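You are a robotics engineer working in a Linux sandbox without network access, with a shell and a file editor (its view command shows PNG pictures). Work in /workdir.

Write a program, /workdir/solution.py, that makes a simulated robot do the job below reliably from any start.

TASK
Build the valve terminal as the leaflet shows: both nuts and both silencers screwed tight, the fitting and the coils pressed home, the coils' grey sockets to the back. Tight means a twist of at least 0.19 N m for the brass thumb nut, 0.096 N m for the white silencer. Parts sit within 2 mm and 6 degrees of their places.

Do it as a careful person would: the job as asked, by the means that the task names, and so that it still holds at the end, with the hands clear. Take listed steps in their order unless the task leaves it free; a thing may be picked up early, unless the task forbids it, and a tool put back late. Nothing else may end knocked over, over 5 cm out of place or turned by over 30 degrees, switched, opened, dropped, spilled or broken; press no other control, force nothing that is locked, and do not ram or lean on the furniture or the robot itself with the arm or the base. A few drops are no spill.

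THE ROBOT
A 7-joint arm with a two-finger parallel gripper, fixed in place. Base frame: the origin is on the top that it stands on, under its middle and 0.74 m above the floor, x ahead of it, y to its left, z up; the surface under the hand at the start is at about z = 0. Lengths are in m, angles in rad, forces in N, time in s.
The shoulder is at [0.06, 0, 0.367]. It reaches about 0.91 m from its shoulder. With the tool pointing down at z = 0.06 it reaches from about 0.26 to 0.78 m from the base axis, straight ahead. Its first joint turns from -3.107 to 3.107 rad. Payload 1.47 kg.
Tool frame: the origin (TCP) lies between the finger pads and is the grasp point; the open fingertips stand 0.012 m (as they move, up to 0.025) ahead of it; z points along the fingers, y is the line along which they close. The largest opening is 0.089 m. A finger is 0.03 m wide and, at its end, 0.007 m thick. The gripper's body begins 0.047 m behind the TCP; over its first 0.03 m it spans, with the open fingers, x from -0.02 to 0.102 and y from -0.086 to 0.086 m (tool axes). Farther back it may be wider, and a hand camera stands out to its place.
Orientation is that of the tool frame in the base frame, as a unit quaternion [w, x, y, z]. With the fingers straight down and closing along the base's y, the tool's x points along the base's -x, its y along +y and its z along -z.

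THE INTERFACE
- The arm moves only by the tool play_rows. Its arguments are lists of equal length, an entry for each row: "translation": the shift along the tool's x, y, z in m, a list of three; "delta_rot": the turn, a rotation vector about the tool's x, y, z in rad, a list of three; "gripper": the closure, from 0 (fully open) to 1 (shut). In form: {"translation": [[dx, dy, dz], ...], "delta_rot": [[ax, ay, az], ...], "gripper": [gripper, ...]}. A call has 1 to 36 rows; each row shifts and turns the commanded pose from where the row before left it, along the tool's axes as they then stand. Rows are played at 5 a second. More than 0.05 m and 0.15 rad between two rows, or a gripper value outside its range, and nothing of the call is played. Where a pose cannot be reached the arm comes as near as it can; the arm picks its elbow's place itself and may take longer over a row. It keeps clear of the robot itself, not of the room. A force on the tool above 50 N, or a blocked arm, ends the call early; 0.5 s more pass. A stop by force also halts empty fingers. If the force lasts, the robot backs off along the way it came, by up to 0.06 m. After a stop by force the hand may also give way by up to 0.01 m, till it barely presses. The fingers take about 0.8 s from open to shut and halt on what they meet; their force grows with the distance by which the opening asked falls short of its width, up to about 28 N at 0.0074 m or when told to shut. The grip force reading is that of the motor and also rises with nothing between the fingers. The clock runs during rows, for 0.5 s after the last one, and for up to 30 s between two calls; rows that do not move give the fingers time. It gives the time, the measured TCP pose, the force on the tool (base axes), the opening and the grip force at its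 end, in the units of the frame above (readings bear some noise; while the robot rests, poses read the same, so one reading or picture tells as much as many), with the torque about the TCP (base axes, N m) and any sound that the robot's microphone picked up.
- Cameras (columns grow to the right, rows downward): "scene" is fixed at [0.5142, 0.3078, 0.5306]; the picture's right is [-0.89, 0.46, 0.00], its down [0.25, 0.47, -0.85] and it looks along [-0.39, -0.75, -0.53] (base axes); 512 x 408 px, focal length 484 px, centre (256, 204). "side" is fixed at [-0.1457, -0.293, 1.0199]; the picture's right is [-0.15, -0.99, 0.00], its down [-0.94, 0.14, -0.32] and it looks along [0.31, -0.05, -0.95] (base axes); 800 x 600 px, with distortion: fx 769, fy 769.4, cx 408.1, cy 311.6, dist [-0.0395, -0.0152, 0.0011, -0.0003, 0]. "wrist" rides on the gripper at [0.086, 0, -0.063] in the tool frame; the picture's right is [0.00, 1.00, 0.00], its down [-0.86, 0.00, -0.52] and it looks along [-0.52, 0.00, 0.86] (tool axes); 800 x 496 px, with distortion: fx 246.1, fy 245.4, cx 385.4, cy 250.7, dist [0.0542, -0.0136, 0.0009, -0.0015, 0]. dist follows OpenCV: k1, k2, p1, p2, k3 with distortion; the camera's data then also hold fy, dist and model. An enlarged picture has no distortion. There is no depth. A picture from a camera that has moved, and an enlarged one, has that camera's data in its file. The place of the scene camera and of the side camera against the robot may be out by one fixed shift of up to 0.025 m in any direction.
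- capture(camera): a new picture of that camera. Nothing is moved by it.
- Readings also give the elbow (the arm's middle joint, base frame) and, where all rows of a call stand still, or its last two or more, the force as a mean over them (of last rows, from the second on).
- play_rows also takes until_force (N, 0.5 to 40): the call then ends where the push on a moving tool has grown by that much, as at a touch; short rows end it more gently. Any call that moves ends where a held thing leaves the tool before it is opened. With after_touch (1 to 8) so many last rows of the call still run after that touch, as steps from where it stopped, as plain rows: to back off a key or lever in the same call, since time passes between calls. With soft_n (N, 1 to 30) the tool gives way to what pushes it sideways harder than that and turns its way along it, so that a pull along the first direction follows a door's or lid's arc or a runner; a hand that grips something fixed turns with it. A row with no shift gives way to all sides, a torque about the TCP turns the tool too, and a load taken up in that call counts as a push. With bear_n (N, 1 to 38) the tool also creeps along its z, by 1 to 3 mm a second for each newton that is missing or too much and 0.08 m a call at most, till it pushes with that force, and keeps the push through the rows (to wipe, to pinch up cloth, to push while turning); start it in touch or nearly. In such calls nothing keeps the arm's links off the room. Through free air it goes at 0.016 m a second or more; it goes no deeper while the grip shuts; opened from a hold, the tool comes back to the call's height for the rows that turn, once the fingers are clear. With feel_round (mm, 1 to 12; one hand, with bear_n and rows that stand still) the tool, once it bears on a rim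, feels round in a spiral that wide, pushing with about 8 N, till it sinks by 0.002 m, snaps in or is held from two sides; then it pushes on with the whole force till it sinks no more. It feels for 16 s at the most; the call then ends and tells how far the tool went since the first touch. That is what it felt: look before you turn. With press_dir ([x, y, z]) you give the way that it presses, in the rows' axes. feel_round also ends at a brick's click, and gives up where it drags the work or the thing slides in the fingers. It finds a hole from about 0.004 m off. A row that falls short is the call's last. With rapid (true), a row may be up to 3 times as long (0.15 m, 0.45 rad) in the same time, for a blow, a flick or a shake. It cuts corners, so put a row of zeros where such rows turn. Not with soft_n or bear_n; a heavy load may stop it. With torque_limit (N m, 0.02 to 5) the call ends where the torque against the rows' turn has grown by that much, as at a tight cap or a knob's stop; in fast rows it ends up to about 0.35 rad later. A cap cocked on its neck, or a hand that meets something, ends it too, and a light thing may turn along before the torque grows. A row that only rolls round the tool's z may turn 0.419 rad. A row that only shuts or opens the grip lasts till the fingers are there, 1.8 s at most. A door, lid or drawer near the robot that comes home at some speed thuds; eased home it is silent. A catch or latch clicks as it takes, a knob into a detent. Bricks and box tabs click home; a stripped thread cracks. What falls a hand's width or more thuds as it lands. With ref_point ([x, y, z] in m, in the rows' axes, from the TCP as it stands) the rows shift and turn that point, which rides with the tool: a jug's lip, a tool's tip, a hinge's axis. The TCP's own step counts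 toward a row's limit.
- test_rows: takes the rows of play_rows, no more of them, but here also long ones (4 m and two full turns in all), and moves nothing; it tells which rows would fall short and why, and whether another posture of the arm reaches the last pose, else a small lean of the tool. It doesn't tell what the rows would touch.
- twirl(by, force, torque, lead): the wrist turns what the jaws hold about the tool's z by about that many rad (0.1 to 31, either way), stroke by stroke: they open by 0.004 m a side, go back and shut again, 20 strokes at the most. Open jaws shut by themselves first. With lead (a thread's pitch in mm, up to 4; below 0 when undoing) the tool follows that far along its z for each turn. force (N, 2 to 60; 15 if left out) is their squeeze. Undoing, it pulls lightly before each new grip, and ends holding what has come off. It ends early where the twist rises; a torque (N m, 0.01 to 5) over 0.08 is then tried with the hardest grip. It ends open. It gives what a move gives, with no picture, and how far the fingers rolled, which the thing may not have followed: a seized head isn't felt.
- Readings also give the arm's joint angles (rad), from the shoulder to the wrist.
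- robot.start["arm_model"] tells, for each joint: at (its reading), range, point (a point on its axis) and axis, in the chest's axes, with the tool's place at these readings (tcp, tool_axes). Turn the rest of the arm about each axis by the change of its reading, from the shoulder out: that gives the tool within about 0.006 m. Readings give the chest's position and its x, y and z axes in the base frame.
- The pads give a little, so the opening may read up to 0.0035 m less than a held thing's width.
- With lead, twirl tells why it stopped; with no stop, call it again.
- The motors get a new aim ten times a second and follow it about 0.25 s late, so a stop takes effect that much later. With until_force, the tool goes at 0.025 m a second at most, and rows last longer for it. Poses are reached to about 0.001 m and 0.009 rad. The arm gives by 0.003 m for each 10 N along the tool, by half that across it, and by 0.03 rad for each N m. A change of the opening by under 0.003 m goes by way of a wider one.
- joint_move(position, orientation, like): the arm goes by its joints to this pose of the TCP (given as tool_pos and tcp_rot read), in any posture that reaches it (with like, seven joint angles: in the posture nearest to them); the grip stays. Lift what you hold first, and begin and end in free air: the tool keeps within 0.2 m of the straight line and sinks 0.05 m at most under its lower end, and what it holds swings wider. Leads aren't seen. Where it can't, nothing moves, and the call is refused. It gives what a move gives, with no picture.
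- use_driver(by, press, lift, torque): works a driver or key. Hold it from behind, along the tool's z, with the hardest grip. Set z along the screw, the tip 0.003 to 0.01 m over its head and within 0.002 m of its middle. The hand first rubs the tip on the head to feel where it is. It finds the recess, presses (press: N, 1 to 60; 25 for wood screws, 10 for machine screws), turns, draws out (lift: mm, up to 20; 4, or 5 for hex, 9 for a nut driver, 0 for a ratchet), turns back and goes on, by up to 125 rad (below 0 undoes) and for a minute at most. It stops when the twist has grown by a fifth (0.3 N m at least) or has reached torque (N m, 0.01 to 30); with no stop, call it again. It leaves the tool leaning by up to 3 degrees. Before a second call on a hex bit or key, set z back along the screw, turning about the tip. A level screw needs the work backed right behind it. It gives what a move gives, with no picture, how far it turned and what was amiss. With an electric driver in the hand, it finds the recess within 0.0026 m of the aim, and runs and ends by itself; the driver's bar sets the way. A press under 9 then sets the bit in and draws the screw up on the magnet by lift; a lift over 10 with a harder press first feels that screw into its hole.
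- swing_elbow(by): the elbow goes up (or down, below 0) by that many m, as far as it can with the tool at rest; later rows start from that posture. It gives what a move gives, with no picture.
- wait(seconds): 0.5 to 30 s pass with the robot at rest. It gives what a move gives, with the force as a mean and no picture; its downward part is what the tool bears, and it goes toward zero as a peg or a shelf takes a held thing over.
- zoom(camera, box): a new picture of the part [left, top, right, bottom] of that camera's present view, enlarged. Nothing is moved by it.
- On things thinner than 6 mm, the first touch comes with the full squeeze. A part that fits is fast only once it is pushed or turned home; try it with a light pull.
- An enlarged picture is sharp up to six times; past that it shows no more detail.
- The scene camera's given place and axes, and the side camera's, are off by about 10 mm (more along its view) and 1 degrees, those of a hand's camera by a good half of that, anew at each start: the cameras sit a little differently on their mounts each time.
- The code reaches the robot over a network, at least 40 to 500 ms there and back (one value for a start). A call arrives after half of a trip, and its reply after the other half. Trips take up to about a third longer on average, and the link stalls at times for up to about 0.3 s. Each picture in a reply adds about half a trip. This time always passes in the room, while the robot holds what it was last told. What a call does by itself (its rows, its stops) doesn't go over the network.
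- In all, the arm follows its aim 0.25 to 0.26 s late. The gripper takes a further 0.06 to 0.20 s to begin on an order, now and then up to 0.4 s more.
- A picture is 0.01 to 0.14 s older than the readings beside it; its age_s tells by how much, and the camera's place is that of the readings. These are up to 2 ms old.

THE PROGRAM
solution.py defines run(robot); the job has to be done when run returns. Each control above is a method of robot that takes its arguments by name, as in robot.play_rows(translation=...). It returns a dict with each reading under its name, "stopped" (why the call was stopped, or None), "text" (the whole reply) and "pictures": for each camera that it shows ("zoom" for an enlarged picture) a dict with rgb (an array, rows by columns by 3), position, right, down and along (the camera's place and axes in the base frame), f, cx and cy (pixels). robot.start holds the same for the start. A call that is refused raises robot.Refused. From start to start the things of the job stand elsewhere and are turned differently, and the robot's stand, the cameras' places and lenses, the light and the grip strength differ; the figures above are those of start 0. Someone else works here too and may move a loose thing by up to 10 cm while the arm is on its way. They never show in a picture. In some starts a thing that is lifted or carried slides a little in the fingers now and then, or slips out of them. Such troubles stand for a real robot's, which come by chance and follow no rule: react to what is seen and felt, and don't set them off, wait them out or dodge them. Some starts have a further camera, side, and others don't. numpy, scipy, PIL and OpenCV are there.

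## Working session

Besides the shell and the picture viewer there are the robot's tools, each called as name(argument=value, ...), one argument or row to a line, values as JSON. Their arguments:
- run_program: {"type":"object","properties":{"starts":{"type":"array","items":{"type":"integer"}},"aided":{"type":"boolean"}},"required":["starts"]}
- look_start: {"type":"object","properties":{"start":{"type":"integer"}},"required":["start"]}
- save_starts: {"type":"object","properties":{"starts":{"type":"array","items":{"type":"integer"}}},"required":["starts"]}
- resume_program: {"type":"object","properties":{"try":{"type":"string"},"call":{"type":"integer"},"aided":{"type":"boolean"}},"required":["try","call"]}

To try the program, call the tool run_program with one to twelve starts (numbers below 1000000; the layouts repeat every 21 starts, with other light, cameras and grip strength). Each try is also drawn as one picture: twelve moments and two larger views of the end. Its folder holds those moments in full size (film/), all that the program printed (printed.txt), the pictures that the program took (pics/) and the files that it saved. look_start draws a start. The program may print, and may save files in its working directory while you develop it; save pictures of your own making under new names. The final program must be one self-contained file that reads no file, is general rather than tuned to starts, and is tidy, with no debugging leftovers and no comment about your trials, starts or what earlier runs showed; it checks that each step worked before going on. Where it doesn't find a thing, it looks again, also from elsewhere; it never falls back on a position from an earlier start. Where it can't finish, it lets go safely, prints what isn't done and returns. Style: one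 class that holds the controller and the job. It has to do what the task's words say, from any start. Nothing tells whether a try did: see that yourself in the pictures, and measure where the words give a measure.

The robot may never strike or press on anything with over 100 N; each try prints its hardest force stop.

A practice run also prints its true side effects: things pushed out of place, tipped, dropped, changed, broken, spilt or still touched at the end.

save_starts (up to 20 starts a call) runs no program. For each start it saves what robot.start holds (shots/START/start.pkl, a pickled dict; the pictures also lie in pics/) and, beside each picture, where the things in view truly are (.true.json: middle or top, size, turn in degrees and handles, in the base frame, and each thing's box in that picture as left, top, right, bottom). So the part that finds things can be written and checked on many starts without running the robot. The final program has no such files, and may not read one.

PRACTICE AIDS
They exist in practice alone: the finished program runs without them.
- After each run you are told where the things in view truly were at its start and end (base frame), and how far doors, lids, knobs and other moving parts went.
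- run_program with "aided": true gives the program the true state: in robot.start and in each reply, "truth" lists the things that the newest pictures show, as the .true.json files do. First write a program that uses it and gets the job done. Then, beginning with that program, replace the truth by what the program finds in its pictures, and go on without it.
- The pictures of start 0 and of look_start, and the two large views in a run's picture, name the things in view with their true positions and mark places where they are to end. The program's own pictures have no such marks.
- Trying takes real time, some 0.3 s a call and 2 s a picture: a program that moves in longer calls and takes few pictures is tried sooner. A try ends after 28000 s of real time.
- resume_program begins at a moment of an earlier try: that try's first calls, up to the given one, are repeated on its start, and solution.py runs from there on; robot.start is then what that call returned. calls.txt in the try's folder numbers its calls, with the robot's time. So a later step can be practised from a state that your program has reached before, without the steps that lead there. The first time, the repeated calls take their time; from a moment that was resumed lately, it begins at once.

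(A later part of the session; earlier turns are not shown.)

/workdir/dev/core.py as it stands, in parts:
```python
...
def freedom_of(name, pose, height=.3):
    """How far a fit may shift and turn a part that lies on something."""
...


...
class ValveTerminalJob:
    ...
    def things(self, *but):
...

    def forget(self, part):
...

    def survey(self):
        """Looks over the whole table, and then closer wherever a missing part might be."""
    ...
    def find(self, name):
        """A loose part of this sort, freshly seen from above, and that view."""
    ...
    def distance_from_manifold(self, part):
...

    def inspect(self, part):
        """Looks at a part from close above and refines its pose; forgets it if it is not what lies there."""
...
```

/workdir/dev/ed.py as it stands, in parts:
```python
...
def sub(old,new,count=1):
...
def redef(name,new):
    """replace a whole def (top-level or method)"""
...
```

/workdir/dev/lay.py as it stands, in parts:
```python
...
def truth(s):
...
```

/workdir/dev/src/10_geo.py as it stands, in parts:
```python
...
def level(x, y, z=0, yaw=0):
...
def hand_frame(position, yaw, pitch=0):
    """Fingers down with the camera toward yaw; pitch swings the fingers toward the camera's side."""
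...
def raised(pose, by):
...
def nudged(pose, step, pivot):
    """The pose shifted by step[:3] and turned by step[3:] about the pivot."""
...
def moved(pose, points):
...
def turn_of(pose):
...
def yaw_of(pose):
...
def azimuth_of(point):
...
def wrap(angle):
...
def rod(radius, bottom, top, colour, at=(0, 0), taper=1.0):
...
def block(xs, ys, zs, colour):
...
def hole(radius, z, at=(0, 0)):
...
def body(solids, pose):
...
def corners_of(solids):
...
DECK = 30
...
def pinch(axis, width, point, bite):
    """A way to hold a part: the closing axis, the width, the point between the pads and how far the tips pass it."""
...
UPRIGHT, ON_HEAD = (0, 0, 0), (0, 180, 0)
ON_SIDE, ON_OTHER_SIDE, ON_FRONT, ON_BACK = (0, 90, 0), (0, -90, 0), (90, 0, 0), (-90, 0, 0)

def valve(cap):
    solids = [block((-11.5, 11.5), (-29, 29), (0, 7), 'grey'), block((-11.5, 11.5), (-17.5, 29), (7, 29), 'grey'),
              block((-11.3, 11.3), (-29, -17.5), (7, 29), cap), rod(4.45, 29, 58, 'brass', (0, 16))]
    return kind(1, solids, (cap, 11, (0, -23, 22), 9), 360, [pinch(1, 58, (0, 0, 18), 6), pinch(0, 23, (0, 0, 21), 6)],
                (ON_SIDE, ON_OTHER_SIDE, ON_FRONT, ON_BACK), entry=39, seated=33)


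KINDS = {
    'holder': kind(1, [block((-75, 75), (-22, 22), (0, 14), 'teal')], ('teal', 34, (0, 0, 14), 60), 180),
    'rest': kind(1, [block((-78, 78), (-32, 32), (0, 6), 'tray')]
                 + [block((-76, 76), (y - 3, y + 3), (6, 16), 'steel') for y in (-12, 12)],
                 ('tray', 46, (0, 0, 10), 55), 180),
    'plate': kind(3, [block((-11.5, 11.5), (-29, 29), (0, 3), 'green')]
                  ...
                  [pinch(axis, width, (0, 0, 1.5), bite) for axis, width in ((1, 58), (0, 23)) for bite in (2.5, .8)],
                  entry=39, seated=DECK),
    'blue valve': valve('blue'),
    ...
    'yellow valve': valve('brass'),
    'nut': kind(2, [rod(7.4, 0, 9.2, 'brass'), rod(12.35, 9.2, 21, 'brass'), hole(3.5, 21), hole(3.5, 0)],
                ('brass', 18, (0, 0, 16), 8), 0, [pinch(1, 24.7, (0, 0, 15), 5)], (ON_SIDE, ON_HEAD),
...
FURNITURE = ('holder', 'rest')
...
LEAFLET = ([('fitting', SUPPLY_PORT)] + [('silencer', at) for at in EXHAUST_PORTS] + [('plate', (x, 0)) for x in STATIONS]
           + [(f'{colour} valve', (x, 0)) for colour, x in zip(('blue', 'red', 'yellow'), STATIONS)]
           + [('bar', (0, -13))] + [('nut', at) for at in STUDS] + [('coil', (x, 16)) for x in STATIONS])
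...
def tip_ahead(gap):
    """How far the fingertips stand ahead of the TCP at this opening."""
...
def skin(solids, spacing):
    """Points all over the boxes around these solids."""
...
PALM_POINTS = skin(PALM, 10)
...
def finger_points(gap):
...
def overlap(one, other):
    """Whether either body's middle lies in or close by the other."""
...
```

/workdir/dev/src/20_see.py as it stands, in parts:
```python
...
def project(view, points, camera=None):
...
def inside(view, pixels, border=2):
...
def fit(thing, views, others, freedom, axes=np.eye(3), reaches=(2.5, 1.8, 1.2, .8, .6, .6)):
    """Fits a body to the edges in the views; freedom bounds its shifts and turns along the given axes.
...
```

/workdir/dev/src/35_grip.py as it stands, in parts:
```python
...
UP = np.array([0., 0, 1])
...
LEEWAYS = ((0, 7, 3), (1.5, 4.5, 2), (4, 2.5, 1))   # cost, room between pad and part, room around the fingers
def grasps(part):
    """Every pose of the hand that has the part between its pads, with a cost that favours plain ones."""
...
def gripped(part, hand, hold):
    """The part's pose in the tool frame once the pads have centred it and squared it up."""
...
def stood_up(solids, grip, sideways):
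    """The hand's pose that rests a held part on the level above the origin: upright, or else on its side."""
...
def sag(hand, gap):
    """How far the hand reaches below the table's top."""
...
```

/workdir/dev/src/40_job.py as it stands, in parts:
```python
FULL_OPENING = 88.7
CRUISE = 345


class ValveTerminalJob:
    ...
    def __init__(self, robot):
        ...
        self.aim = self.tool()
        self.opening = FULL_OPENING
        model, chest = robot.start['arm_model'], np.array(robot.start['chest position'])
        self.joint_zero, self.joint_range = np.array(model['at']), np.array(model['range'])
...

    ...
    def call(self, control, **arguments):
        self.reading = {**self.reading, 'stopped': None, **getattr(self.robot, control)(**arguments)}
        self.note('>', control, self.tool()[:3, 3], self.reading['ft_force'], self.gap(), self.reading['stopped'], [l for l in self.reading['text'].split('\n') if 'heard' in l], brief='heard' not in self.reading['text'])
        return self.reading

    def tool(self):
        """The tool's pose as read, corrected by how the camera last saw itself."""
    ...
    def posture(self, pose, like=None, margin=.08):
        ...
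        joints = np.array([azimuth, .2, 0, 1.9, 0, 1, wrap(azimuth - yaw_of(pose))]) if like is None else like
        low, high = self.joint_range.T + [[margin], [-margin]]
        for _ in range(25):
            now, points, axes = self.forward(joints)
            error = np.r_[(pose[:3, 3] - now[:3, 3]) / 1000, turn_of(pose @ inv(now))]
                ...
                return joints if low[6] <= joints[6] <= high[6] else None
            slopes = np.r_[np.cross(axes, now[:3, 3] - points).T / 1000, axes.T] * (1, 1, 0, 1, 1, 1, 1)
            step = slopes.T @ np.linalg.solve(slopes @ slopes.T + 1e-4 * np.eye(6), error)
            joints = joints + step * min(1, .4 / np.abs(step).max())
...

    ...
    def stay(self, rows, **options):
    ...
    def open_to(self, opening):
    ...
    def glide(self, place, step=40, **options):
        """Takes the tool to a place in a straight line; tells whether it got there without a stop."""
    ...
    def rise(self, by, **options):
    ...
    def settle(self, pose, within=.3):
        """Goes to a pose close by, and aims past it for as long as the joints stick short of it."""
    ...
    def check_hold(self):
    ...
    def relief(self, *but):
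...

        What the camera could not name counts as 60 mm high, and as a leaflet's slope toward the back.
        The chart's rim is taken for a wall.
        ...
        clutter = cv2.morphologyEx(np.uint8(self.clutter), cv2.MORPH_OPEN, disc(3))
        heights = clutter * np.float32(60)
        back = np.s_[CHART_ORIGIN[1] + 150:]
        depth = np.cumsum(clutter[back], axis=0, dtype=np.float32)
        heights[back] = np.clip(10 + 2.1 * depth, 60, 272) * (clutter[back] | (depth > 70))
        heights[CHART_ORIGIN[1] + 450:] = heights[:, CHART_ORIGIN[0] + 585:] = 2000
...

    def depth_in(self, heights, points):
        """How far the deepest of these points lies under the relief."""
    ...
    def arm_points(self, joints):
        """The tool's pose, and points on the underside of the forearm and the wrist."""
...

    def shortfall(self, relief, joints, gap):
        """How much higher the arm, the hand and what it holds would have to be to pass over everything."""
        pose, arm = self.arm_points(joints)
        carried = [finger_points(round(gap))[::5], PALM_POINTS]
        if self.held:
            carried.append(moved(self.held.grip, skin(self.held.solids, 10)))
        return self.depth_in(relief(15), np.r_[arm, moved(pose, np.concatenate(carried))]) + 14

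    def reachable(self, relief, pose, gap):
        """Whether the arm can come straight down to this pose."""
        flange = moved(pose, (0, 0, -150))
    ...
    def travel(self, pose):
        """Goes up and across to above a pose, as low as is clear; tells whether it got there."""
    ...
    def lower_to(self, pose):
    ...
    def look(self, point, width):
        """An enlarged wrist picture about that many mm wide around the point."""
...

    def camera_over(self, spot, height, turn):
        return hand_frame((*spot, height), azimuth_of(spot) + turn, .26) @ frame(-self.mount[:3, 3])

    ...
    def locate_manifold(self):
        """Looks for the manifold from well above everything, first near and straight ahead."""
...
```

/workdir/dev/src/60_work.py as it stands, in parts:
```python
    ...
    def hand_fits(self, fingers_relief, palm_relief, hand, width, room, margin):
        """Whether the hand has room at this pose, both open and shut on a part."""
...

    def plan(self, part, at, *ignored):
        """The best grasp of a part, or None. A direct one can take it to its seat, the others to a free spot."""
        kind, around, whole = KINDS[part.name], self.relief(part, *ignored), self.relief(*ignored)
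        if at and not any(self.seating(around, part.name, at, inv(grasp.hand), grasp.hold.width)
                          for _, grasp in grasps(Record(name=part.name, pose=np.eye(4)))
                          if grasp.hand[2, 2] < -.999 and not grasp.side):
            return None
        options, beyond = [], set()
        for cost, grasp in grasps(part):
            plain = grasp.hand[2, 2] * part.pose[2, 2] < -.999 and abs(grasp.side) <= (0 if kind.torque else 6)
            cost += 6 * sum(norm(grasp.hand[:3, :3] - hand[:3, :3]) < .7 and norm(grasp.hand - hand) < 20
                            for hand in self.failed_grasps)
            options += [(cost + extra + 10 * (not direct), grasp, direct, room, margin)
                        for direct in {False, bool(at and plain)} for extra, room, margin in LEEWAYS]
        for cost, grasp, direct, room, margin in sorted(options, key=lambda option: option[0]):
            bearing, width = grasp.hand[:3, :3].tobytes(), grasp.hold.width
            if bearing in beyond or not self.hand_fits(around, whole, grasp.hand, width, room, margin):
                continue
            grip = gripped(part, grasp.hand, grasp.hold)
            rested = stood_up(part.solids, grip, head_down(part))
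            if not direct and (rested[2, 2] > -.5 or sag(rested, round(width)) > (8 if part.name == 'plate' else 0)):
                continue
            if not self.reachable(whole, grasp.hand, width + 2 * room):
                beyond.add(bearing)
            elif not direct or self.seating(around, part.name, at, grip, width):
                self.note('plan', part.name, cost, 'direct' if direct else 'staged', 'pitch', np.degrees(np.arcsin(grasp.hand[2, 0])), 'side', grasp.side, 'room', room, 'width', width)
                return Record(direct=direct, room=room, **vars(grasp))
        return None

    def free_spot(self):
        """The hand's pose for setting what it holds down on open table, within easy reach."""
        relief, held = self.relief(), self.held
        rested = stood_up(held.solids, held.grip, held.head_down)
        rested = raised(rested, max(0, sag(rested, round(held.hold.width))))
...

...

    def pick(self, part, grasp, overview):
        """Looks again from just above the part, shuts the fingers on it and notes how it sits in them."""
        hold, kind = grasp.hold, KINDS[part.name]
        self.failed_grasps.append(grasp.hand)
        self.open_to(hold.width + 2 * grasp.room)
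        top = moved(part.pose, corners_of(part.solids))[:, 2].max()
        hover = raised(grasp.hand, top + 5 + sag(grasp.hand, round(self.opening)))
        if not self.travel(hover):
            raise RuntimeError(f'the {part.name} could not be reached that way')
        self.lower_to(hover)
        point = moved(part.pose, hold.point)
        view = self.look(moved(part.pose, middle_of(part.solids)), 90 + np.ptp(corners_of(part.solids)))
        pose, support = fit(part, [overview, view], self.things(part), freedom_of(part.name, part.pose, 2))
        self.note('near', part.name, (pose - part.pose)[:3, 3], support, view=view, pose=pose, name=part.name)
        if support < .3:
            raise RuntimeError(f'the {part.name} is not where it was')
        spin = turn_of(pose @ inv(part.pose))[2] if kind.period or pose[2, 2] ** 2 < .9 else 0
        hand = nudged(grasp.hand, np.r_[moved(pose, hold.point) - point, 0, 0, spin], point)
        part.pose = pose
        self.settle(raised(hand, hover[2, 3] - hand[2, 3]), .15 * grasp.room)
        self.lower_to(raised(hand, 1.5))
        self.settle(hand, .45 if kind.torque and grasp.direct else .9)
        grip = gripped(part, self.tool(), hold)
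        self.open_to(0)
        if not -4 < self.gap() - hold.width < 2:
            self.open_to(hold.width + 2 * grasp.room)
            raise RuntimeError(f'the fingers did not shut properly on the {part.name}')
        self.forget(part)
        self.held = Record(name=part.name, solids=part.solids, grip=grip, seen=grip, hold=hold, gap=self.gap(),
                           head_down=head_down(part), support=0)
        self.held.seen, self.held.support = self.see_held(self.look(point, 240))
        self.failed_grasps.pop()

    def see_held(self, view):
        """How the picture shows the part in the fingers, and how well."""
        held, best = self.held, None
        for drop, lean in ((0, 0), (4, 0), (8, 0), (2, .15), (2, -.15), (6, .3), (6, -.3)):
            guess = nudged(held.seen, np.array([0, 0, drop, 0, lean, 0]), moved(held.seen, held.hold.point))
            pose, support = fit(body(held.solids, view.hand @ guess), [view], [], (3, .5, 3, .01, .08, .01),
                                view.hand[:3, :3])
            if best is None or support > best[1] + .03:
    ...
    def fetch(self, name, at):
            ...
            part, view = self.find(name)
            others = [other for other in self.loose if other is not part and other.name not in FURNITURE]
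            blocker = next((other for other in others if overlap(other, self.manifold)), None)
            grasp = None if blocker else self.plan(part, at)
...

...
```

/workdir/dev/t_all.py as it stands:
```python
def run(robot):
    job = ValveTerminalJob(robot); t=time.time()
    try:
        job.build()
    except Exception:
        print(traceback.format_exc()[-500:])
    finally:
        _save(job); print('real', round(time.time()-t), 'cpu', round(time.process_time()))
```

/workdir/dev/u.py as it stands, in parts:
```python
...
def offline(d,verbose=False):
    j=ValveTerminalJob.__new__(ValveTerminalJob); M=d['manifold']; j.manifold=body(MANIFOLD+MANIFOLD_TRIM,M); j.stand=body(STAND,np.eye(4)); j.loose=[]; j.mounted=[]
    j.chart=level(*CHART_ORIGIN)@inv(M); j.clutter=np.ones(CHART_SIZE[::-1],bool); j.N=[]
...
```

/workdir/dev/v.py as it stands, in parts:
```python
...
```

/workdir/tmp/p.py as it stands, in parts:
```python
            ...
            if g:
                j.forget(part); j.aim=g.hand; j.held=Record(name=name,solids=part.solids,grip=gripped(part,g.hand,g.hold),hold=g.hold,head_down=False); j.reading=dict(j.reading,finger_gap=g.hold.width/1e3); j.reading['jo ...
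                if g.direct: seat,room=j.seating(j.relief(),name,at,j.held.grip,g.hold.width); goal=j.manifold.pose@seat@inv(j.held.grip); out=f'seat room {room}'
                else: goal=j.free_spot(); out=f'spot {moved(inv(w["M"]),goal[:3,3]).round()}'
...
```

```bash
cd /workdir; cat > tmp/e.py <<'E'
exec(open('/workdir/dev/ed.py').read())
redef('kind','''
def kind(count, solids, mark, period, pinches=(), tumbles=(), heights=(0, 0, 0), push=8, torque=0, snaps=False):
    """A sort of part.

    mark is a telling patch (colour, size, place, leeway), period the turn after which the part looks the same (0 for
    round ones) and tumbles the other ways it can lie. The heights are those of its foot where it meets its seat, where
    it has surely gone in under the force push, and where it ends: dropped on, snapped in or screwed down with torque.
    """
    entry, entered, seated = heights
    return Record(count=count, solids=solids, mark=mark, period=np.radians(period), pinches=pinches, tumbles=tumbles,
                  entry=entry, entered=entered, seated=seated, push=push, torque=torque, snaps=snaps)
''')
redef('valve','''
def valve(cap):
    solids = [block((-11.5, 11.5), (-28.8, 28.8), (0, 10), 'grey'),
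              block((-11.5, 11.5), (-18, 28.8), (10, 30), 'grey'), block((-11.4, 11.4), (-28.7, -18), (10, 29.7), cap),
              rod(4.3, 30, 55, 'brass', (0, 16)), rod(4.3, 55, 58.2, 'brass', (0, 16), taper=.7)]
    return kind(1, solids, (cap, 11, (0, -23, 22), 9), 360, [pinch(1, 58, (0, 0, 19), 6), pinch(0, 23, (0, 0, 22), 6)],
                (ON_SIDE, ON_OTHER_SIDE, ON_FRONT, ON_BACK), heights=(39, 35.8, 33))
''')
s=open('/workdir/dev/src/10_geo.py').read()
a=s.index("    'nut': kind(2"); b=s.index("}\nFURNITURE")
s=s[:a]+'''    'nut': kind(2, [rod(6.8, 0, 9.7, 'brass'), rod(12.15, 9.7, 21.7, 'brass'), hole(3.25, 21.7), hole(3.25, 0)],
                ('brass', 18, (0, 0, 16), 8), 0, [pinch(1, 24.7, (0, 0, 15.5), 5)], (ON_SIDE, ON_HEAD),
                heights=(83, 81, 75), push=5, torque=.225),
    'fitting': kind(1, [rod(4.4, 0, 8.6, 'steel'), rod(7.1, 8.6, 25.4, 'steel'), rod(7, 25.4, 28.6, 'blue'),
                        hole(3.8, 28.6)], ('blue', 9, (0, 0, 27), 7), 0, [pinch(1, 15, (0, 0, 18), 5)], (ON_SIDE,),
                    heights=(DECK, 26.5, 21), push=13, snaps=True),
    'coil': kind(3, [block((-11, 11), (-11.4, 11.4), (0, 26.4), 'black'), hole(5, 26.4), hole(5, 0),
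                     block((-8, 8), (11.4, 21.8), (6, 21.4), 'grey')], ('black', 20, (0, 0, 16), 10), 360,
                 [pinch(0, 22.6, (0, 0, 19), 5), pinch(1, 33.6, (0, 5.1, 17), 4)],
                 (ON_SIDE, ON_OTHER_SIDE, ON_FRONT, ON_HEAD), heights=(91, 84, 63), snaps=True),
    'silencer': kind(2, [rod(4.65, 0, 7.8, 'black'), rod(9.5, 7.8, 21.5, 'black'), rod(9.1, 21.5, 39.3, 'white'),
                         rod(9.1, 39.3, 43.4, 'white', taper=.83)],
                     ('white', 15, (0, 0, 36), 10), 0, [pinch(1, 19.7, (0, 0, 16), 4)], (ON_SIDE,),
                     heights=(DECK, 27.6, 23.3), push=5, torque=.14),
    'bar': kind(1, [block((-78, 78), (-8, 8), (0, 12), 'grey'), hole(3.6, 12, (-66, 0)), hole(3.6, 12, (66, 0))],
                ('grey', 14, (0, 0, 12), 70), 180, [pinch(1, 16, (x, 0, 7), 4) for x in (0, -19, 19, -45, 45)],
                heights=(83, 77, 63)),
'''+s[b:]
s=s.replace("                  entry=39, seated=DECK),","                  heights=(39, 35.8, DECK)),")
open('/workdir/dev/src/10_geo.py','w').write(s)

sub('''        low, high = self.joint_range.T + [[margin], [-margin]]
        for _ in range(25):''','''        low, high = self.joint_range.T + [[margin], [-margin]]
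        ease = np.array([1, 1, .3, 1, .6, 1, 1])
        for _ in range(25):''')
sub('''axes.T] * (1, 1, 0, 1, 1, 1, 1)
            step = slopes.T @ np.linalg.solve(slopes @ slopes.T + 1e-4 * np.eye(6), error)''','''axes.T] * ease
            step = ease * (slopes.T @ np.linalg.solve(slopes @ slopes.T + 1e-4 * np.eye(6), error))''')
redef('shortfall','''
    def shortfall(self, relief, joints, gap):
        """How much higher the arm and its load must be to pass over everything, also over a part put there unseen."""
        pose, arm = self.arm_points(joints)
        carried = [finger_points(round(gap))[::5], PALM_POINTS]
        if self.held:
            carried.append(moved(self.held.grip, skin(self.held.solids, 10)))
        points = np.r_[arm, moved(pose, np.concatenate(carried))]
        return max(self.depth_in(relief(15), points), TALLEST_PART - points[:, 2].min()) + 14
''')
sub('''CRUISE = 345
''','''CRUISE = 345
TALLEST_PART = 60
''')
sub('''heights = clutter * np.float32(60)''','''heights = clutter * np.float32(TALLEST_PART)''')
sub('''np.clip(10 + 2.1 * depth, 60, 272)''','''np.clip(10 + 2.1 * depth, TALLEST_PART, 272)''')
sub('''What the camera could not name counts as 60 mm high, and as''','''What the camera could not name counts as a tall part, and as''')
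sub('''self.reading = {**self.reading, 'stopped': None, **getattr(self.robot, control)(**arguments)}
''','''self.reading = {**self.reading, 'stopped': None, **getattr(self.robot, control)(**arguments)}
        self.snapped |= 'heard: snap' in self.reading['text']
''')
sub('''        self.opening = FULL_OPENING
''','''        self.opening, self.snapped = FULL_OPENING, False
''')
redef('head_down','')
redef('seating','''
    def seating(self, relief, name, at, grip, width, leeways=LEEWAYS):
        """The best seat pose for a part held like this and the room that the fingers have to open there, or None."""
        kind, options = KINDS[name], []
        for yaw in np.arange(0, 2 * np.pi - .01, kind.period or np.pi / 8):
            seat = level(*at, kind.seated, yaw)
            hand = raised(self.manifold.pose @ seat @ inv(grip), 3.5)
            twist = abs(wrap(yaw_of(hand) - azimuth_of(hand[:3, 3])))
            options += [(cost + twist, seat, hand, room, margin) for cost, room, margin in leeways]
        for _, seat, hand, room, margin in sorted(options, key=lambda option: option[0]):
            if self.hand_fits(relief, relief, hand, width, room, margin) and self.reachable(relief, hand, width):
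                return seat, room
        return None
''')
redef('plan','''
    def plan(self, part, at, *ignored):
        """The best grasp of a part and its purpose, or None: to seat the part, or else to stand or lay it elsewhere."""
        kind, around, whole = KINDS[part.name], self.relief(part, *ignored), self.relief(*ignored)
        if at and not any(self.seating(around, part.name, at, inv(grasp.hand), grasp.hold.width, LEEWAYS[:2])
                          for _, grasp in grasps(Record(name=part.name, pose=np.eye(4)))
                          if grasp.hand[2, 2] < -.999):
            return None
        options, beyond, upright = [], set(), part.pose[2, 2] > .99
        for cost, grasp in grasps(part):
            purposes = {'stand': 10} if upright else {'stand': 10, 'lay': 20}
            if at and upright and not (kind.torque and (grasp.side or grasp.hand[2, 2] > -.999)):
                purposes['seat'] = 0
            cost += 6 * sum(norm(grasp.hand[:3, :3] - hand[:3, :3]) < .7 and norm(grasp.hand - hand) < 20
                            for hand in self.failed_grasps)
            options += [(cost + extra + detour, grasp, purpose, room, margin)
                        for purpose, detour in purposes.items() for extra, room, margin in LEEWAYS]
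        for cost, grasp, purpose, room, margin in sorted(options, key=lambda option: option[0]):
            bearing, width = grasp.hand[:3, :3].tobytes(), grasp.hold.width
            if bearing in beyond or not self.hand_fits(around, whole, grasp.hand, width, room, margin):
                continue
            grip = gripped(part, grasp.hand, grasp.hold)
            rested = stood_up(part.solids, grip, purpose == 'lay')
            if rested[2, 2] > -.5 or (purpose != 'seat' and sag(rested, round(width)) > 8 * (part.name == 'plate')):
                continue
            if not self.reachable(whole, grasp.hand, width + 2 * room):
                beyond.add(bearing)
            elif purpose != 'seat' or self.seating(around, part.name, at, grip, width, LEEWAYS[:2]):
                self.note('plan', part.name, cost, purpose, 'pitch', np.degrees(np.arcsin(grasp.hand[2, 0])), 'side', grasp.side, 'room', room, 'width', width)
                return Record(purpose=purpose, room=room, **vars(grasp))
        return None
''')
sub('stood_up(held.solids, held.grip, held.head_down)',"stood_up(held.solids, held.grip, held.purpose == 'lay')",2)
s=open('/workdir/dev/src/60_work.py').read()
a=s.index("    def pick(self")
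s=s[:a]+'''    def pick(self, part, grasp, overview):
        """Looks again from just above the part, shuts the fingers on it and notes how it sits in them."""
        hold, kind = grasp.hold, KINDS[part.name]
        self.failed_grasps.append(grasp.hand)
        top = moved(part.pose, corners_of(part.solids))[:, 2].max()
        self.open_to(hold.width + 2 * grasp.room)
        hover = raised(grasp.hand, top + 5 + sag(grasp.hand, round(self.opening)))
        if not self.travel(hover):
            raise RuntimeError(f'the {part.name} could not be reached that way')
        self.lower_to(hover)
        point = moved(part.pose, hold.point)
        view = self.look_at(part)
        pose, support = fit(part, [overview, view], self.things(part), freedom_of(part.name, part.pose, 1))
        self.note('near', part.name, (pose - part.pose)[:3, 3], support, view=view, pose=pose, name=part.name)
        if support < .3:
            raise RuntimeError(f'the {part.name} is not where it was')
        spin = turn_of(pose @ inv(part.pose))[2] if kind.period or pose[2, 2] ** 2 < .9 else 0
        hand = nudged(grasp.hand, np.r_[moved(pose, hold.point) - point, 0, 0, spin], point)
        part.pose = pose
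        self.settle(raised(hand, hover[2, 3] - hand[2, 3]), .15 * grasp.room)
        self.lower_to(raised(hand, 1.5))
        self.settle(hand, .45 if kind.torque and grasp.purpose == 'seat' else .9)
        if hold.bite < 1:
            self.open_to(hold.width + 5)
            self.rise(-5, step=.4, until_force=2)
        self.open_to(hold.width - 10)
        self.stay(3)
        if not -4 < self.gap() - hold.width < 2:
            self.open_to(hold.width + 2 * grasp.room)
            raise RuntimeError(f'the fingers did not shut properly on the {part.name}')
        self.forget(part)
        self.held = Record(name=part.name, solids=part.solids, grip=gripped(part, self.tool(), hold), hold=hold,
                           gap=self.gap(), purpose=grasp.purpose)
        view = self.look_at(part)
        self.held.seen, self.held.support = self.fit_held(view, self.held.grip)
        self.note('held', part.name, (self.held.seen - self.held.grip)[:3, 3], turn_of(self.held.seen @ inv(self.held.grip)) * 57.3, self.held.support, 'gap', self.gap(), view=view, pose=view.hand @ self.held.seen, name=part.name)
        self.failed_grasps.pop()

    def fit_held(self, view, grip, **options):
        """The grip near the given one that fits the picture best, and how well."""
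        freedom = np.array([1, .5, 3, .01, .08, .01]) * (not options)
        pose, support = fit(body(self.held.solids, view.hand @ grip), [view], [], freedom, view.hand[:3, :3], **options)
        return inv(view.hand) @ pose, support

    def follow_slip(self):
        """Looks at the held part, and updates the grip if it has slid in the fingers. Gives the view."""
        held = self.held
        view = self.look_at(body(held.solids, self.tool() @ held.grip))
        _, steady = self.fit_held(view, held.seen, reaches=(.6,))
        self.note('steady', steady, 'of', held.support, view=view, pose=view.hand @ held.seen, name=held.name)
        if steady < .85 * held.support:
            pivot, down = moved(held.seen, held.hold.point), -view.hand[2, :3]
            seen, support = max((self.fit_held(view, nudged(held.seen, np.r_[drop * down, 0, lean, 0], pivot))
                                 for drop, lean in product((0, 4, 8, 12), (0, .15, -.15, .35, -.35))),
                                key=lambda result: result[1])
            self.note('slid?', moved(seen, held.hold.point) - pivot, turn_of(seen @ inv(held.seen)) * 57.3, support, view=view, pose=view.hand @ seen, name=held.name)
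            if support > steady + .15:
                self.note('SLIP')
                held.grip, held.seen = seen @ inv(held.seen) @ held.grip, seen
        return view

    def release(self, room):
        held, self.held = self.held, None
        self.last_seen[held.name] = self.tool()[:2, 3]
        self.open_to(held.hold.width + 2 * room)
        self.stay(2)

    def set_down(self):
        """Puts what the hand holds on a free spot."""
        held = self.held
        if not self.travel(raised(self.free_spot(), 15)):
            raise RuntimeError('the free spot could not be reached')
        self.follow_slip()
        rested = stood_up(held.solids, held.grip, held.purpose == 'lay')
        drop = max(0, sag(rested, round(held.hold.width)))
        hand = level(*(self.aim - level(0, 0, 0, yaw_of(self.aim)) @ rested)[:2, 3], drop, yaw_of(self.aim)) @ rested
        self.settle(raised(hand, self.aim[2, 3] - hand[2, 3]), 2)
        if self.glide(hand[:3, 3] + 5 * UP, step=4, until_force=4):
            self.rise(-9, step=1, until_force=2.5)
        pose = self.tool() @ held.grip
        self.note('set down', held.name, pose[:3, 3], pose[2, 2], drop)
        self.release(7)
        pose = raised(pose, -moved(pose, corners_of(held.solids))[:, 2].min())
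        self.loose.append(Record(name=held.name, solids=held.solids, pose=pose))

    def move_aside(self, part):
        view = self.inspect(part)
        grasp = self.plan(part, None) if view else None
        if grasp:
            self.pick(part, grasp, view)
            self.set_down()

    def fetch(self, name, at):
        """Takes a part in a grip that suits its seat, setting it down between and moving others aside if need be."""
        for _ in range(6):
            part, view = self.find(name)
            others = [other for other in self.loose if other is not part and other.name not in FURNITURE]
            blocker = next((other for other in others if overlap(other, self.manifold)), None)
            grasp = None if blocker else self.plan(part, at)
            if grasp:
                self.pick(part, grasp, view)
                if grasp.purpose == 'seat':
                    return
                self.set_down()
                continue
            near = [other for other in others
                    if norm((other.pose - part.pose)[:2, 3]) < 130 or self.distance_from_manifold(other) < 50]
            blocker = blocker or next((other for other in near if self.plan(part, at, other)), None)
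            if blocker is None:
                break
            self.move_aside(blocker)
        raise RuntimeError(f'no way was found to take the {name}')

    # Assembling

    def manifold_in(self, view):
        """The manifold's pose as this view shows it, which takes up what is left of the camera's error."""
        others = self.things(self.manifold) + ([body(self.held.solids, view.hand @ self.held.grip)] if self.held else [])
        pose, support = fit(self.manifold, [view], others, (1, 1, 1, .001, .001, .003), reaches=(1.8, 1.2, .8, .6))
        self.note('seat', (inv(self.manifold.pose) @ pose)[:3, 3], turn_of(inv(self.manifold.pose) @ pose) * 1e3, support, view=view, pose=pose, name='manifold') if self.held else None
        return pose if support > .3 else self.manifold.pose

    def seat_for_held(self, at):
        held = self.held
        askew = KINDS[held.name].torque and (abs(held.grip[0, 3]) > 1.5 or held.grip[2, 2] > -.9992)
        seating = None if askew else self.seating(self.relief(), held.name, at, held.grip, held.hold.width)
        if seating is None:
            raise RuntimeError(f'the {held.name} cannot be put on as it sits in the fingers')
        return seating

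    def line_up(self, at):
        """Brings the held part just above its seat, by a picture of both.

        Gives the seat, the hand's pose for when the part will be home, and the room that the fingers have there.
        """
        held, kind = self.held, KINDS[self.held.name]
        lift = kind.entry - kind.seated
        seat, room = self.seat_for_held(at)
        hover = raised(self.manifold.pose @ seat @ inv(held.grip), lift + 8)
        if norm(self.aim - hover) > 12 and not self.travel(hover):
            raise RuntimeError('the seat could not be reached')
        self.glide(hover[:3, 3], step=4, until_force=6)
        grip, view = held.grip, self.follow_slip()
        if held.grip is not grip:
            self.rise(10)
            return self.line_up(at)
        home = self.manifold_in(view) @ seat @ inv(grip)
        self.settle(raised(home, lift + 1.5))
        return seat, home, room

    def insert(self, at):
        """Starts the held part into its seat, feeling round for it where it stays on the rim."""
        kind = KINDS[self.held.name]
        for _ in range(3):
            seat, home, room = self.line_up(at)
            rim, entered = (home[2, 3] + height - kind.seated for height in (kind.entry, kind.entered))
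            self.rise(entered - 2 - .3 * kind.push - self.aim[2, 3], step=.7, until_force=kind.push)
            self.note('depth', rim - self.tool()[2, 3], 'need', rim - entered, (self.tool() - home)[:2, 3], self.reading['ft_force'])
            if self.tool()[2, 3] > entered:
                held_fast = self.stay(5, bear_n=kind.push + 1, feel_round=3, press_dir=(-self.aim[2, :3]).tolist())['stopped']
                self.aim = self.tool()
                self.check_hold()
                self.note('FELT', rim - self.tool()[2, 3], (self.tool() - home)[:2, 3], held_fast, self.reading['text'].split('\\n')[11:])
                if held_fast:
                    entered = rim - .7
                self.rise(entered - 3 - self.aim[2, 3], step=.7, until_force=2) if self.tool()[2, 3] > entered else None
            if self.tool()[2, 3] <= entered:
                return seat, home, room
            self.rise(rim + 8 - self.aim[2, 3])
        raise RuntimeError(f'the {self.held.name} would not go into its seat')

    def twirl(self, by, torque):
        """Screws on; tells whether the twist reached the torque."""
        text = self.call('twirl', by=by, lead=1, torque=torque, force=20)['text']
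        self.aim, self.opening = self.tool(), self.gap()
        self.note('twirl', torque, self.tool()[:3, 3], text.split('\\n')[12:])
        if 'nothing' in text:
            raise RuntimeError('the part fell from its thread')
        return 'torque asked for' in text

    def screw(self, home, torque):
        """Turns a started part down till it is tight. Fingers too weak for the torque are asked for a little less."""
        self.last_seen[self.held.name], self.held = home[:2, 3], None
        for share in (1, 1, 1, 1, .92, .92, .86):
            tight = self.twirl(31, share * torque)
            self.settle(hand_frame(home[:3, 3] + UP * max(self.tool()[2, 3] - home[2, 3], -.6), yaw_of(self.aim)), .6)
            if tight:
                self.twirl(1.2, 1.12 * torque)
                return
        raise RuntimeError('the thread did not come tight')

    def height_seen(self, part):
        """Rises and looks: how far a part stands above its place, or None if the picture does not show it there."""
        self.rise(35)
        view = self.look_at(part)
        place = self.manifold_in(view) @ inv(self.manifold.pose) @ part.pose
        freedom = .3, .3, 3, .02, .02, .03 if KINDS[part.name].period else 0
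        pose, support = max((fit(body(part.solids, raised(place, by)), [view], self.things(self.manifold, part), freedom)
                             for by in (0, 3, 7)), key=lambda result: result[1])
        self.note('VERIFY', part.name, (inv(place) @ pose)[:3, 3], turn_of(inv(place) @ pose) * 57.3, support, view=view, pose=pose, name=part.name)
        return (pose - place)[2, 3] if support > .42 and (inv(place) @ pose)[2, 2] > .998 else None

    def height_felt(self, part, force):
        """Presses on a part with the fingertips: how far it then stands above its place."""
        top = max(solid.corners[:, 2].max() for solid in part.solids if np.ptp(solid.corners[:, 0]) > 12)
        relief = self.relief()
        yaws = sorted(yaw_of(part.pose) + np.arange(4) * np.pi / 2,
                      key=lambda yaw: abs(wrap(yaw - azimuth_of(part.pose[:3, 3]))))
        for gap, offset, yaw in product((0, 14), (0, -8), yaws):
            hand = hand_frame(moved(part.pose, (0, offset, top + tip_ahead(gap))), yaw)
            if self.hand_fits(relief, relief, raised(hand, 2.5), gap, 0, 2) and self.reachable(relief, hand, gap):
                self.open_to(gap)
                if self.travel(raised(hand, 12)):
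                    break
        else:
            raise LookupError(f'the {part.name} could not be pressed home')
        if self.glide(hand[:3, 3] + 12 * UP, step=4, until_force=4):
            self.settle(raised(hand, 12), .8)
        self.rise(hand[2, 3] - 3 - .4 * force - self.aim[2, 3], step=1, until_force=force)
        height = self.tool()[2, 3] - hand[2, 3]
        self.note('PRESSED', part.name, height, self.reading['ft_force'], self.snapped)
        self.rise(30)
        return height

    def mount_part(self, name, at):
        """Fetches a part, puts it on and checks that it is home: by sight, and in doubt by pressing on it."""
        kind = KINDS[name]
        self.fetch(name, at)
        self.snapped = False
        seat, home, room = self.insert(at)
        if kind.torque:
            self.screw(home, kind.torque)
        else:
            self.rise(min(home[2, 3] - 2 - self.aim[2, 3], 0), step=1.5, until_force=7)
            self.note('pushed', self.tool()[2, 3] - home[2, 3], self.reading['ft_force'], self.snapped)
            self.release(room)
        part = Record(name=name, solids=kind.solids, pose=self.manifold.pose @ seat)
        self.mounted.append(part)
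        height = self.height_seen(part)
        if height is None or abs(height) > 1.3 or (kind.snaps and not self.snapped):
            height = self.height_felt(part, 32 if kind.snaps else 10)
        if abs(height) > 1.7:
            self.mounted.pop()
            part.pose = raised(part.pose, height)
            self.loose += [part] * (height > 0)
            raise RuntimeError(f'the {name} is not home')

    def build(self):
        self.locate_manifold()
        self.survey()
        for name, at in LEAFLET:
            for _ in range(6):
                try:
                    if self.held:
                        self.set_down()
                    self.mount_part(name, at)
                    break
                except RuntimeError as trouble:
                    self.note('TROUBLE', trouble)
                    print(f'Trying again: {trouble}.')
            else:
                raise LookupError(f'the {name} could not be mounted')
        self.rise(100)
'''
open('/workdir/dev/src/60_work.py','w').write(s)
sub('''    def camera_over(self''','''    def look_at(self, thing):
        corners = moved(thing.pose, corners_of(thing.solids))
        return self.look(corners.mean(0), 170 + 1.5 * norm(np.ptp(corners, axis=0)))

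    def camera_over(self''')
E
python3 tmp/e.py && ./mk.sh t_all.py; grep -n "def stood_up" -B4 dev/src/35_grip.py; sed -i 's/head_down=False/purpose=g.purpose/; s/if g.direct:/if g.purpose=="seat":/' tmp/p.py; (time python3 tmp/q.py 5 11 14 16 12 4) 2>&1 | cut -c1-400
```

```text
1523 dev/core.py
32-    across = pose[:3, hold.axis] if KINDS[part.name].period else unit(pads - pose[:3, 2] * pose[1, 2])
33-    return nudged(pose, np.r_[0, -pivot[1], 0, np.cross(across * np.sign(across[1]), pads)], pivot)
34-
35-
36:def stood_up(solids, grip, sideways):
Traceback (most recent call last):
  File "/workdir/tmp/q.py", line 3, in <module>
    j=offline(load(16,s)); t=time.time(); j.take_in(j.V)
                                          ~~~~~~~~~^^^^^
  File "<string>", line 1062, in take_in
  File "<string>", line 1095, in search
  File "<string>", line 1016, in missing
AttributeError: 'ValveTerminalJob' object has no attribute 'held'

real	0m32.161s
user	0m1.870s
sys	0m25.115s
```

```bash
cd /workdir; sed -i 's/j.loose=\[\]; j.mounted=\[\]$/j.loose=[]; j.mounted=[]; j.held=None; j.hunches=[]; j.last_seen={}/' dev/u.py; (time python3 tmp/p.py 11 14 16) 2>&1 | cut -c1-200; free -m; nproc
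```

```text
11 fitting 525 [0.0, 'seat', 'pitch', 0.0, 'side', 0.0, 'room', 7.0, 'width', 15.0] 1.8s seat room 7 route (0, 96, 1) 0.1s
11 silencer 439 [0.1, 'seat', 'pitch', 0.0, 'side', 0.0, 'room', 7.0, 'width', 19.7] 1.0s seat room 7 route (0, 93, 1) 0.1s
11 silencer 600 [20.5, 'lay', 'pitch', 0.0, 'side', 0.0, 'room', 7.0, 'width', 19.7] 0.4s spot [ 69. 120.  31.] route (0, 79, 1) 0.1s
11 plate 295 [0.4, 'seat', 'pitch', 0.0, 'side', 0.0, 'room', 7.0, 'width', 58.0] 0.2s seat room 7 route (0, 88, 1) 0.1s
11 plate 271 [0.5, 'seat', 'pitch', 0.0, 'side', 0.0, 'room', 7.0, 'width', 58.0] 0.3s seat room 7 route (0, 87, 1) 0.2s
11 plate 256 [0.6, 'seat', 'pitch', 0.0, 'side', 0.0, 'room', 7.0, 'width', 58.0] 0.2s seat room 7 route (0, 87, 2) 0.2s
11 blue valve 165 [4.8, 'seat', 'pitch', -25.0, 'side', -6.0, 'room', 7.0, 'width', 58.0] 0.2s seat room 7 route (0, 119, 1) 0.1s
11 red valve 199 [14.1, 'stand', 'pitch', -33.0, 'side', 0.0, 'room', 7.0, 'width', 23.0] 0.9s spot [  97. -254.   38.] route (0, 78, 1) 0.1s
11 yellow valve 138 [2.3, 'seat', 'pitch', -25.0, 'side', 0.0, 'room', 7.0, 'width', 58.0] 0.2s seat room 7 route (0, 108, 1) 0.1s
11 bar 332 [1.0, 'seat', 'pitch', 0.0, 'side', 0.0, 'room', 7.0, 'width', 16.0] 0.3s seat room 4.5 route (0, 108, 1) 0.1s
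11 nut 343 [0.0, 'seat', 'pitch', 0.0, 'side', 0.0, 'room', 7.0, 'width', 24.7] 0.3s seat room 7 route (0, 103, 1) 0.1s
11 nut 575 [0.1, 'seat', 'pitch', 0.0, 'side', 0.0, 'room', 7.0, 'width', 24.7] 0.3s seat room 7 route (0, 103, 1) 0.1s
11 coil 556 [2.8, 'seat', 'pitch', 0.0, 'side', -6.0, 'room', 7.0, 'width', 22.6] 0.5s seat room 7 route (0, 116, 1) 0.1s
11 coil 632 [0.8, 'seat', 'pitch', 0.0, 'side', 0.0, 'room', 7.0, 'width', 22.6] 0.1s seat room 4.5 route (0, 111, 1) 0.1s
11 coil 514 [2.9, 'seat', 'pitch', 0.0, 'side', 6.0, 'room', 7.0, 'width', 22.6] 0.5s seat room 4.5 route (0, 116, 1) 0.2s
14 fitting 768 [1.4, 'seat', 'pitch', 16.0, 'side', 0.0, 'room', 7.0, 'width', 15.0] 0.8s seat room 7 route (0, 85, 1) 0.2s
14 silencer 471 [26.1, 'lay', 'pitch', -25.0, 'side', 6.0, 'room', 4.5, 'width', 19.7] 0.3s spot [ 24. 100.  31.] route (0, 79, 1) 0.1s
14 silencer 649 [0.0, 'seat', 'pitch', 0.0, 'side', 0.0, 'room', 7.0, 'width', 19.7] 0.2s seat room 7 route (0, 78, 1) 0.1s
14 plate 358 [0.6, 'seat', 'pitch', 0.0, 'side', 0.0, 'room', 7.0, 'width', 58.0] 0.1s seat room 7 route (0, 88, 1) 0.1s
14 plate 370 [0.5, 'seat', 'pitch', 0.0, 'side', 0.0, 'room', 7.0, 'width', 58.0] 0.1s seat room 7 route (0, 63, 1) 0.1s
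14 plate 389 [0.5, 'seat', 'pitch', 0.0, 'side', 0.0, 'room', 7.0, 'width', 58.0] 0.2s seat room 7 route (0, 86, 2) 0.2s
14 blue valve 212 [0.7, 'seat', 'pitch', -8.0, 'side', 0.0, 'room', 7.0, 'width', 58.0] 0.2s seat room 7 route (0, 103, 1) 0.1s
14 red valve 215 [9.5, 'seat', 'pitch', -8.0, 'side', 11.0, 'room', 2.5, 'width', 58.0] 1.4s seat room 7 route (0, 110, 1) 0.2s
14 yellow valve 408 [0.4, 'seat', 'pitch', 0.0, 'side', 0.0, 'room', 7.0, 'width', 58.0] 0.1s seat room 7 route (0, 102, 1) 0.1s
14 bar 251 [0.9, 'seat', 'pitch', 0.0, 'side', 0.0, 'room', 7.0, 'width', 16.0] 0.2s seat room 4.5 route (0, 108, 1) 0.1s
14 nut 432 [0.0, 'seat', 'pitch', 0.0, 'side', 0.0, 'room', 7.0, 'width', 24.7] 0.3s seat room 7 route (0, 109, 1) 0.1s
14 nut 529 [0.0, 'seat', 'pitch', 0.0, 'side', 0.0, 'room', 7.0, 'width', 24.7] 0.3s seat room 7 route (0, 103, 1) 0.1s
14 coil 465 [2.7, 'seat', 'pitch', 0.0, 'side', -6.0, 'room', 7.0, 'width', 22.6] 0.5s seat room 7 route (0, 116, 1) 0.1s
14 coil 612 [0.6, 'seat', 'pitch', 0.0, 'side', 0.0, 'room', 7.0, 'width', 22.6] 0.1s seat room 4.5 route (0, 111, 1) 0.1s
14 coil 614 [2.7, 'seat', 'pitch', 0.0, 'side', -6.0, 'room', 7.0, 'width', 22.6] 0.5s seat room 4.5 route (0, 116, 1) 0.1s
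16 fitting 425 [0.0, 'seat', 'pitch', 0.0, 'side', 0.0, 'room', 7.0, 'width', 15.0] 1.2s seat room 7 route (0, 86, 1) 0.1s
16 silencer 577 [0.0, 'seat', 'pitch', 0.0, 'side', 0.0, 'room', 7.0, 'width', 19.7] 0.3s seat room 7 route (0, 92, 1) 0.1s
16 silencer 531 [0.0, 'seat', 'pitch', 0.0, 'side', 0.0, 'room', 7.0, 'width', 19.7] 0.5s seat room 7 route (0, 78, 1) 0.1s
16 plate 149 [18.8, 'stand', 'pitch', -25.0, 'side', 11.0, 'room', 7.0, 'width', 23.0] 1.0s spot [ 50. 125.  30.] route (0, 68, 1) 0.1s
16 plate 142 [8.7, 'seat', 'pitch', -25.0, 'side', 11.0, 'room', 7.0, 'width', 23.0] 0.3s seat room 4.5 route (0, 85, 1) 0.2s
16 plate 154 [18.8, 'stand', 'pitch', -25.0, 'side', 11.0, 'room', 7.0, 'width', 23.0] 0.7s spot [ 50. 125.  30.] route (0, 145, 2) 0.1s
16 blue valve 319 [0.2, 'seat', 'pitch', 0.0, 'side', 0.0, 'room', 7.0, 'width', 58.0] 0.2s seat room 7 route (0, 103, 2) 0.2s
16 red valve 286 [0.4, 'seat', 'pitch', 0.0, 'side', 0.0, 'room', 7.0, 'width', 58.0] 0.1s seat room 7 route (0, 83, 1) 0.1s
16 yellow valve 392 [0.2, 'seat', 'pitch', 0.0, 'side', 0.0, 'room', 7.0, 'width', 58.0] 0.1s seat room 7 route (0, 103, 1) 0.1s
16 bar 368 None 0.5s 
16 nut 506 [0.0, 'seat', 'pitch', 0.0, 'side', 0.0, 'room', 7.0, 'width', 24.7] 0.2s seat room 7 route (0, 108, 1) 0.1s
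16 nut 329 [0.0, 'seat', 'pitch', 0.0, 'side', 0.0, 'room', 7.0, 'width', 24.7] 0.2s seat room 7 route (0, 111, 1) 0.1s
16 coil 547 [2.7, 'seat', 'pitch', 0.0, 'side', 6.0, 'room', 7.0, 'width', 22.6] 0.3s seat room 7 route (0, 116, 1) 0.1s
16 coil 691 [0.5, 'seat', 'pitch', 0.0, 'side', 0.0, 'room', 7.0, 'width', 22.6] 0.1s seat room 4.5 route (0, 111, 1) 0.2s
16 coil 701 [2.8, 'seat', 'pitch', 0.0, 'side', 6.0, 'room', 7.0, 'width', 22.6] 0.5s seat room 4.5 route (0, 116, 1) 0.2s

real	0m28.633s
user	0m21.888s
sys	0m6.474s
               total        used        free      shared  buff/cache   available
Mem:            3991         377        3531          13         302        3614
Swap:              0           0           0
2
```

```bash
cd /workdir; cat > tmp/r4.py <<'E'
exec(open('/workdir/dev/u.py').read())
ims=[]
for s in (16,11,14):
    w=pickle.load(open(f'/workdir/tmp/w{s}.pkl','rb')); d=load(16,s); V=[e['view'] for e in d['log'] if e['tag'][0]=='scan' and e['view']]
    M=w['M']; 
    n,P=[(n,p) for n,p in w['loose'] if (n=='bar' if s==16 else n=='silencer' and p[2,2]<.9)][0]
    print(s,n,inv(M)@P)
    v=min(V,key=lambda v:norm(v.pose[:2,3]-P[:2,3])); im=draw(v,[body(KINDS[n].solids,p) for n,p in w['loose']],gain=1.2)
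    c=project(v,P[:3,3]); ims.append(cv2.resize(cv2.getRectSubPix(im,(260,200) if s==16 else (130,100),tuple(map(float,c))),(520,400),interpolation=cv2.INTER_CUBIC))
grid(ims,3)
E
python3 tmp/r4.py
```

```text
16 bar [[  -1.     -0.01    0.   -100.63]
 [   0.01   -1.     -0.    172.91]
 [   0.     -0.      1.     -0.04]
 [   0.      0.      0.      1.  ]]
11 silencer [[ -0.    -1.    -0.07 269.63]
 [ -0.04  -0.07   1.    16.68]
 [ -1.     0.01  -0.04   9.6 ]
 [  0.     0.     0.     1.  ]]
14 silencer [[  0.1   -0.23   0.97 138.45]
 [  0.02   0.97   0.23 -33.54]
 [ -0.99  -0.     0.11   7.56]
 [  0.     0.     0.     1.  ]]
```

View /workdir/tmp/a.png

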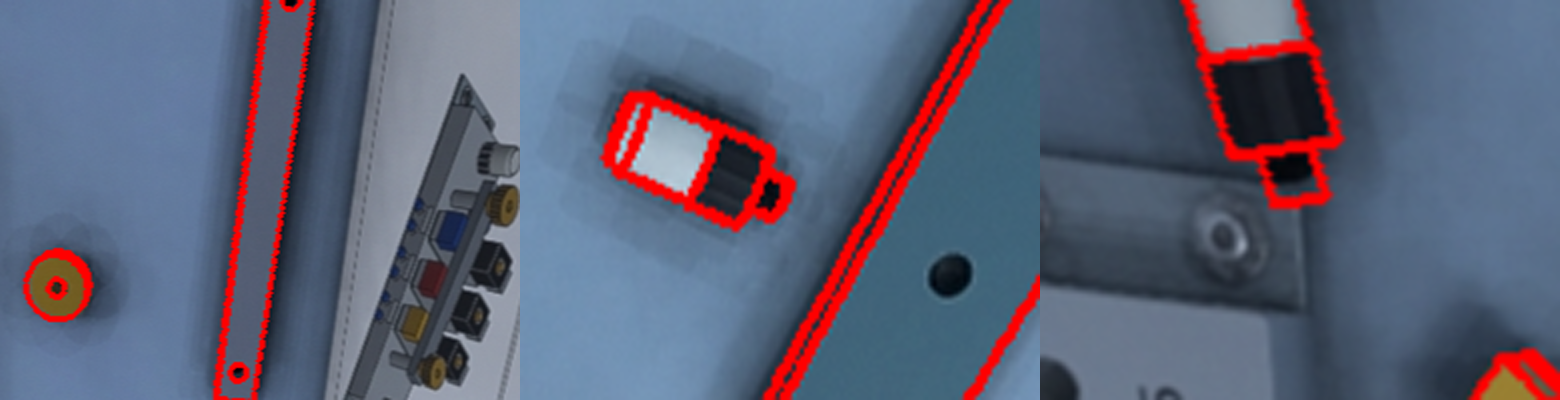

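```bash
cd /workdir; python3 - <<'E'
import sys; sys.path.insert(0,'dev')
import lay
for s in range(20):
    for t in lay.truth(s):
        if t.get('tilt'): print(s,t)
E
cat > tmp/r5.py <<'E'
exec(open('/workdir/dev/u.py').read())
w=pickle.load(open(f'/workdir/tmp/w16.pkl','rb')); c=w['clutter']
for x in (-170,-140,-100,-60,-30): print(x,''.join('#' if v else '.' for v in c[650+150:650+240,650+x]))
d=load(16,16); V=[e['view'] for e in d['log'] if e['tag'][0]=='scan' and e['view']]
o=ortho(V,w['M'],np.arange(-220,20,.5),np.arange(140,260,.5))
d=load(16,14); w=pickle.load(open(f'/workdir/tmp/w14.pkl','rb')); V=[e['view'] for e in d['log'] if e['tag'][0] in('scan','cal') and e.get('view')]
P=moved(w['M'],(150,-30,10)); ims=[cv2.resize(o,(400,300))]
for v in V:
    c=project(v,P)
    if inside(v,c,20): ims.append(cv2.resize(cv2.getRectSubPix(np.clip(v.rgb*1.3,0,255).astype(np.uint8),(160,120),tuple(map(float,c))),(400,300),interpolation=cv2.INTER_CUBIC))
grid(ims[:6],3)
E
python3 tmp/r5.py
```

```text
11 {'name': 'white silencer', 'centre': [0.288, -0.561, 0.01], 'size': [0.02, 0.02, 0.043], 'yaw': -72.0, 'tilt': 93, 'foot_top_z': [-0.003, 0.023], 'box': [158, 199, 178, 210]}
14 {'name': 'white silencer', 'centre': [0.512, -0.201, 0.015], 'size': [0.02, 0.02, 0.043], 'yaw': 56.0, 'tilt': 65, 'foot_top_z': [-0.005, 0.035], 'box': [284, 278, 297, 286]}
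-170 ...........................................................###############################
-140 ............................................................##############################
-100 .............................................................#######################.#.###
-60 ...............................................................################...########
-30 ................................................................##########################
```

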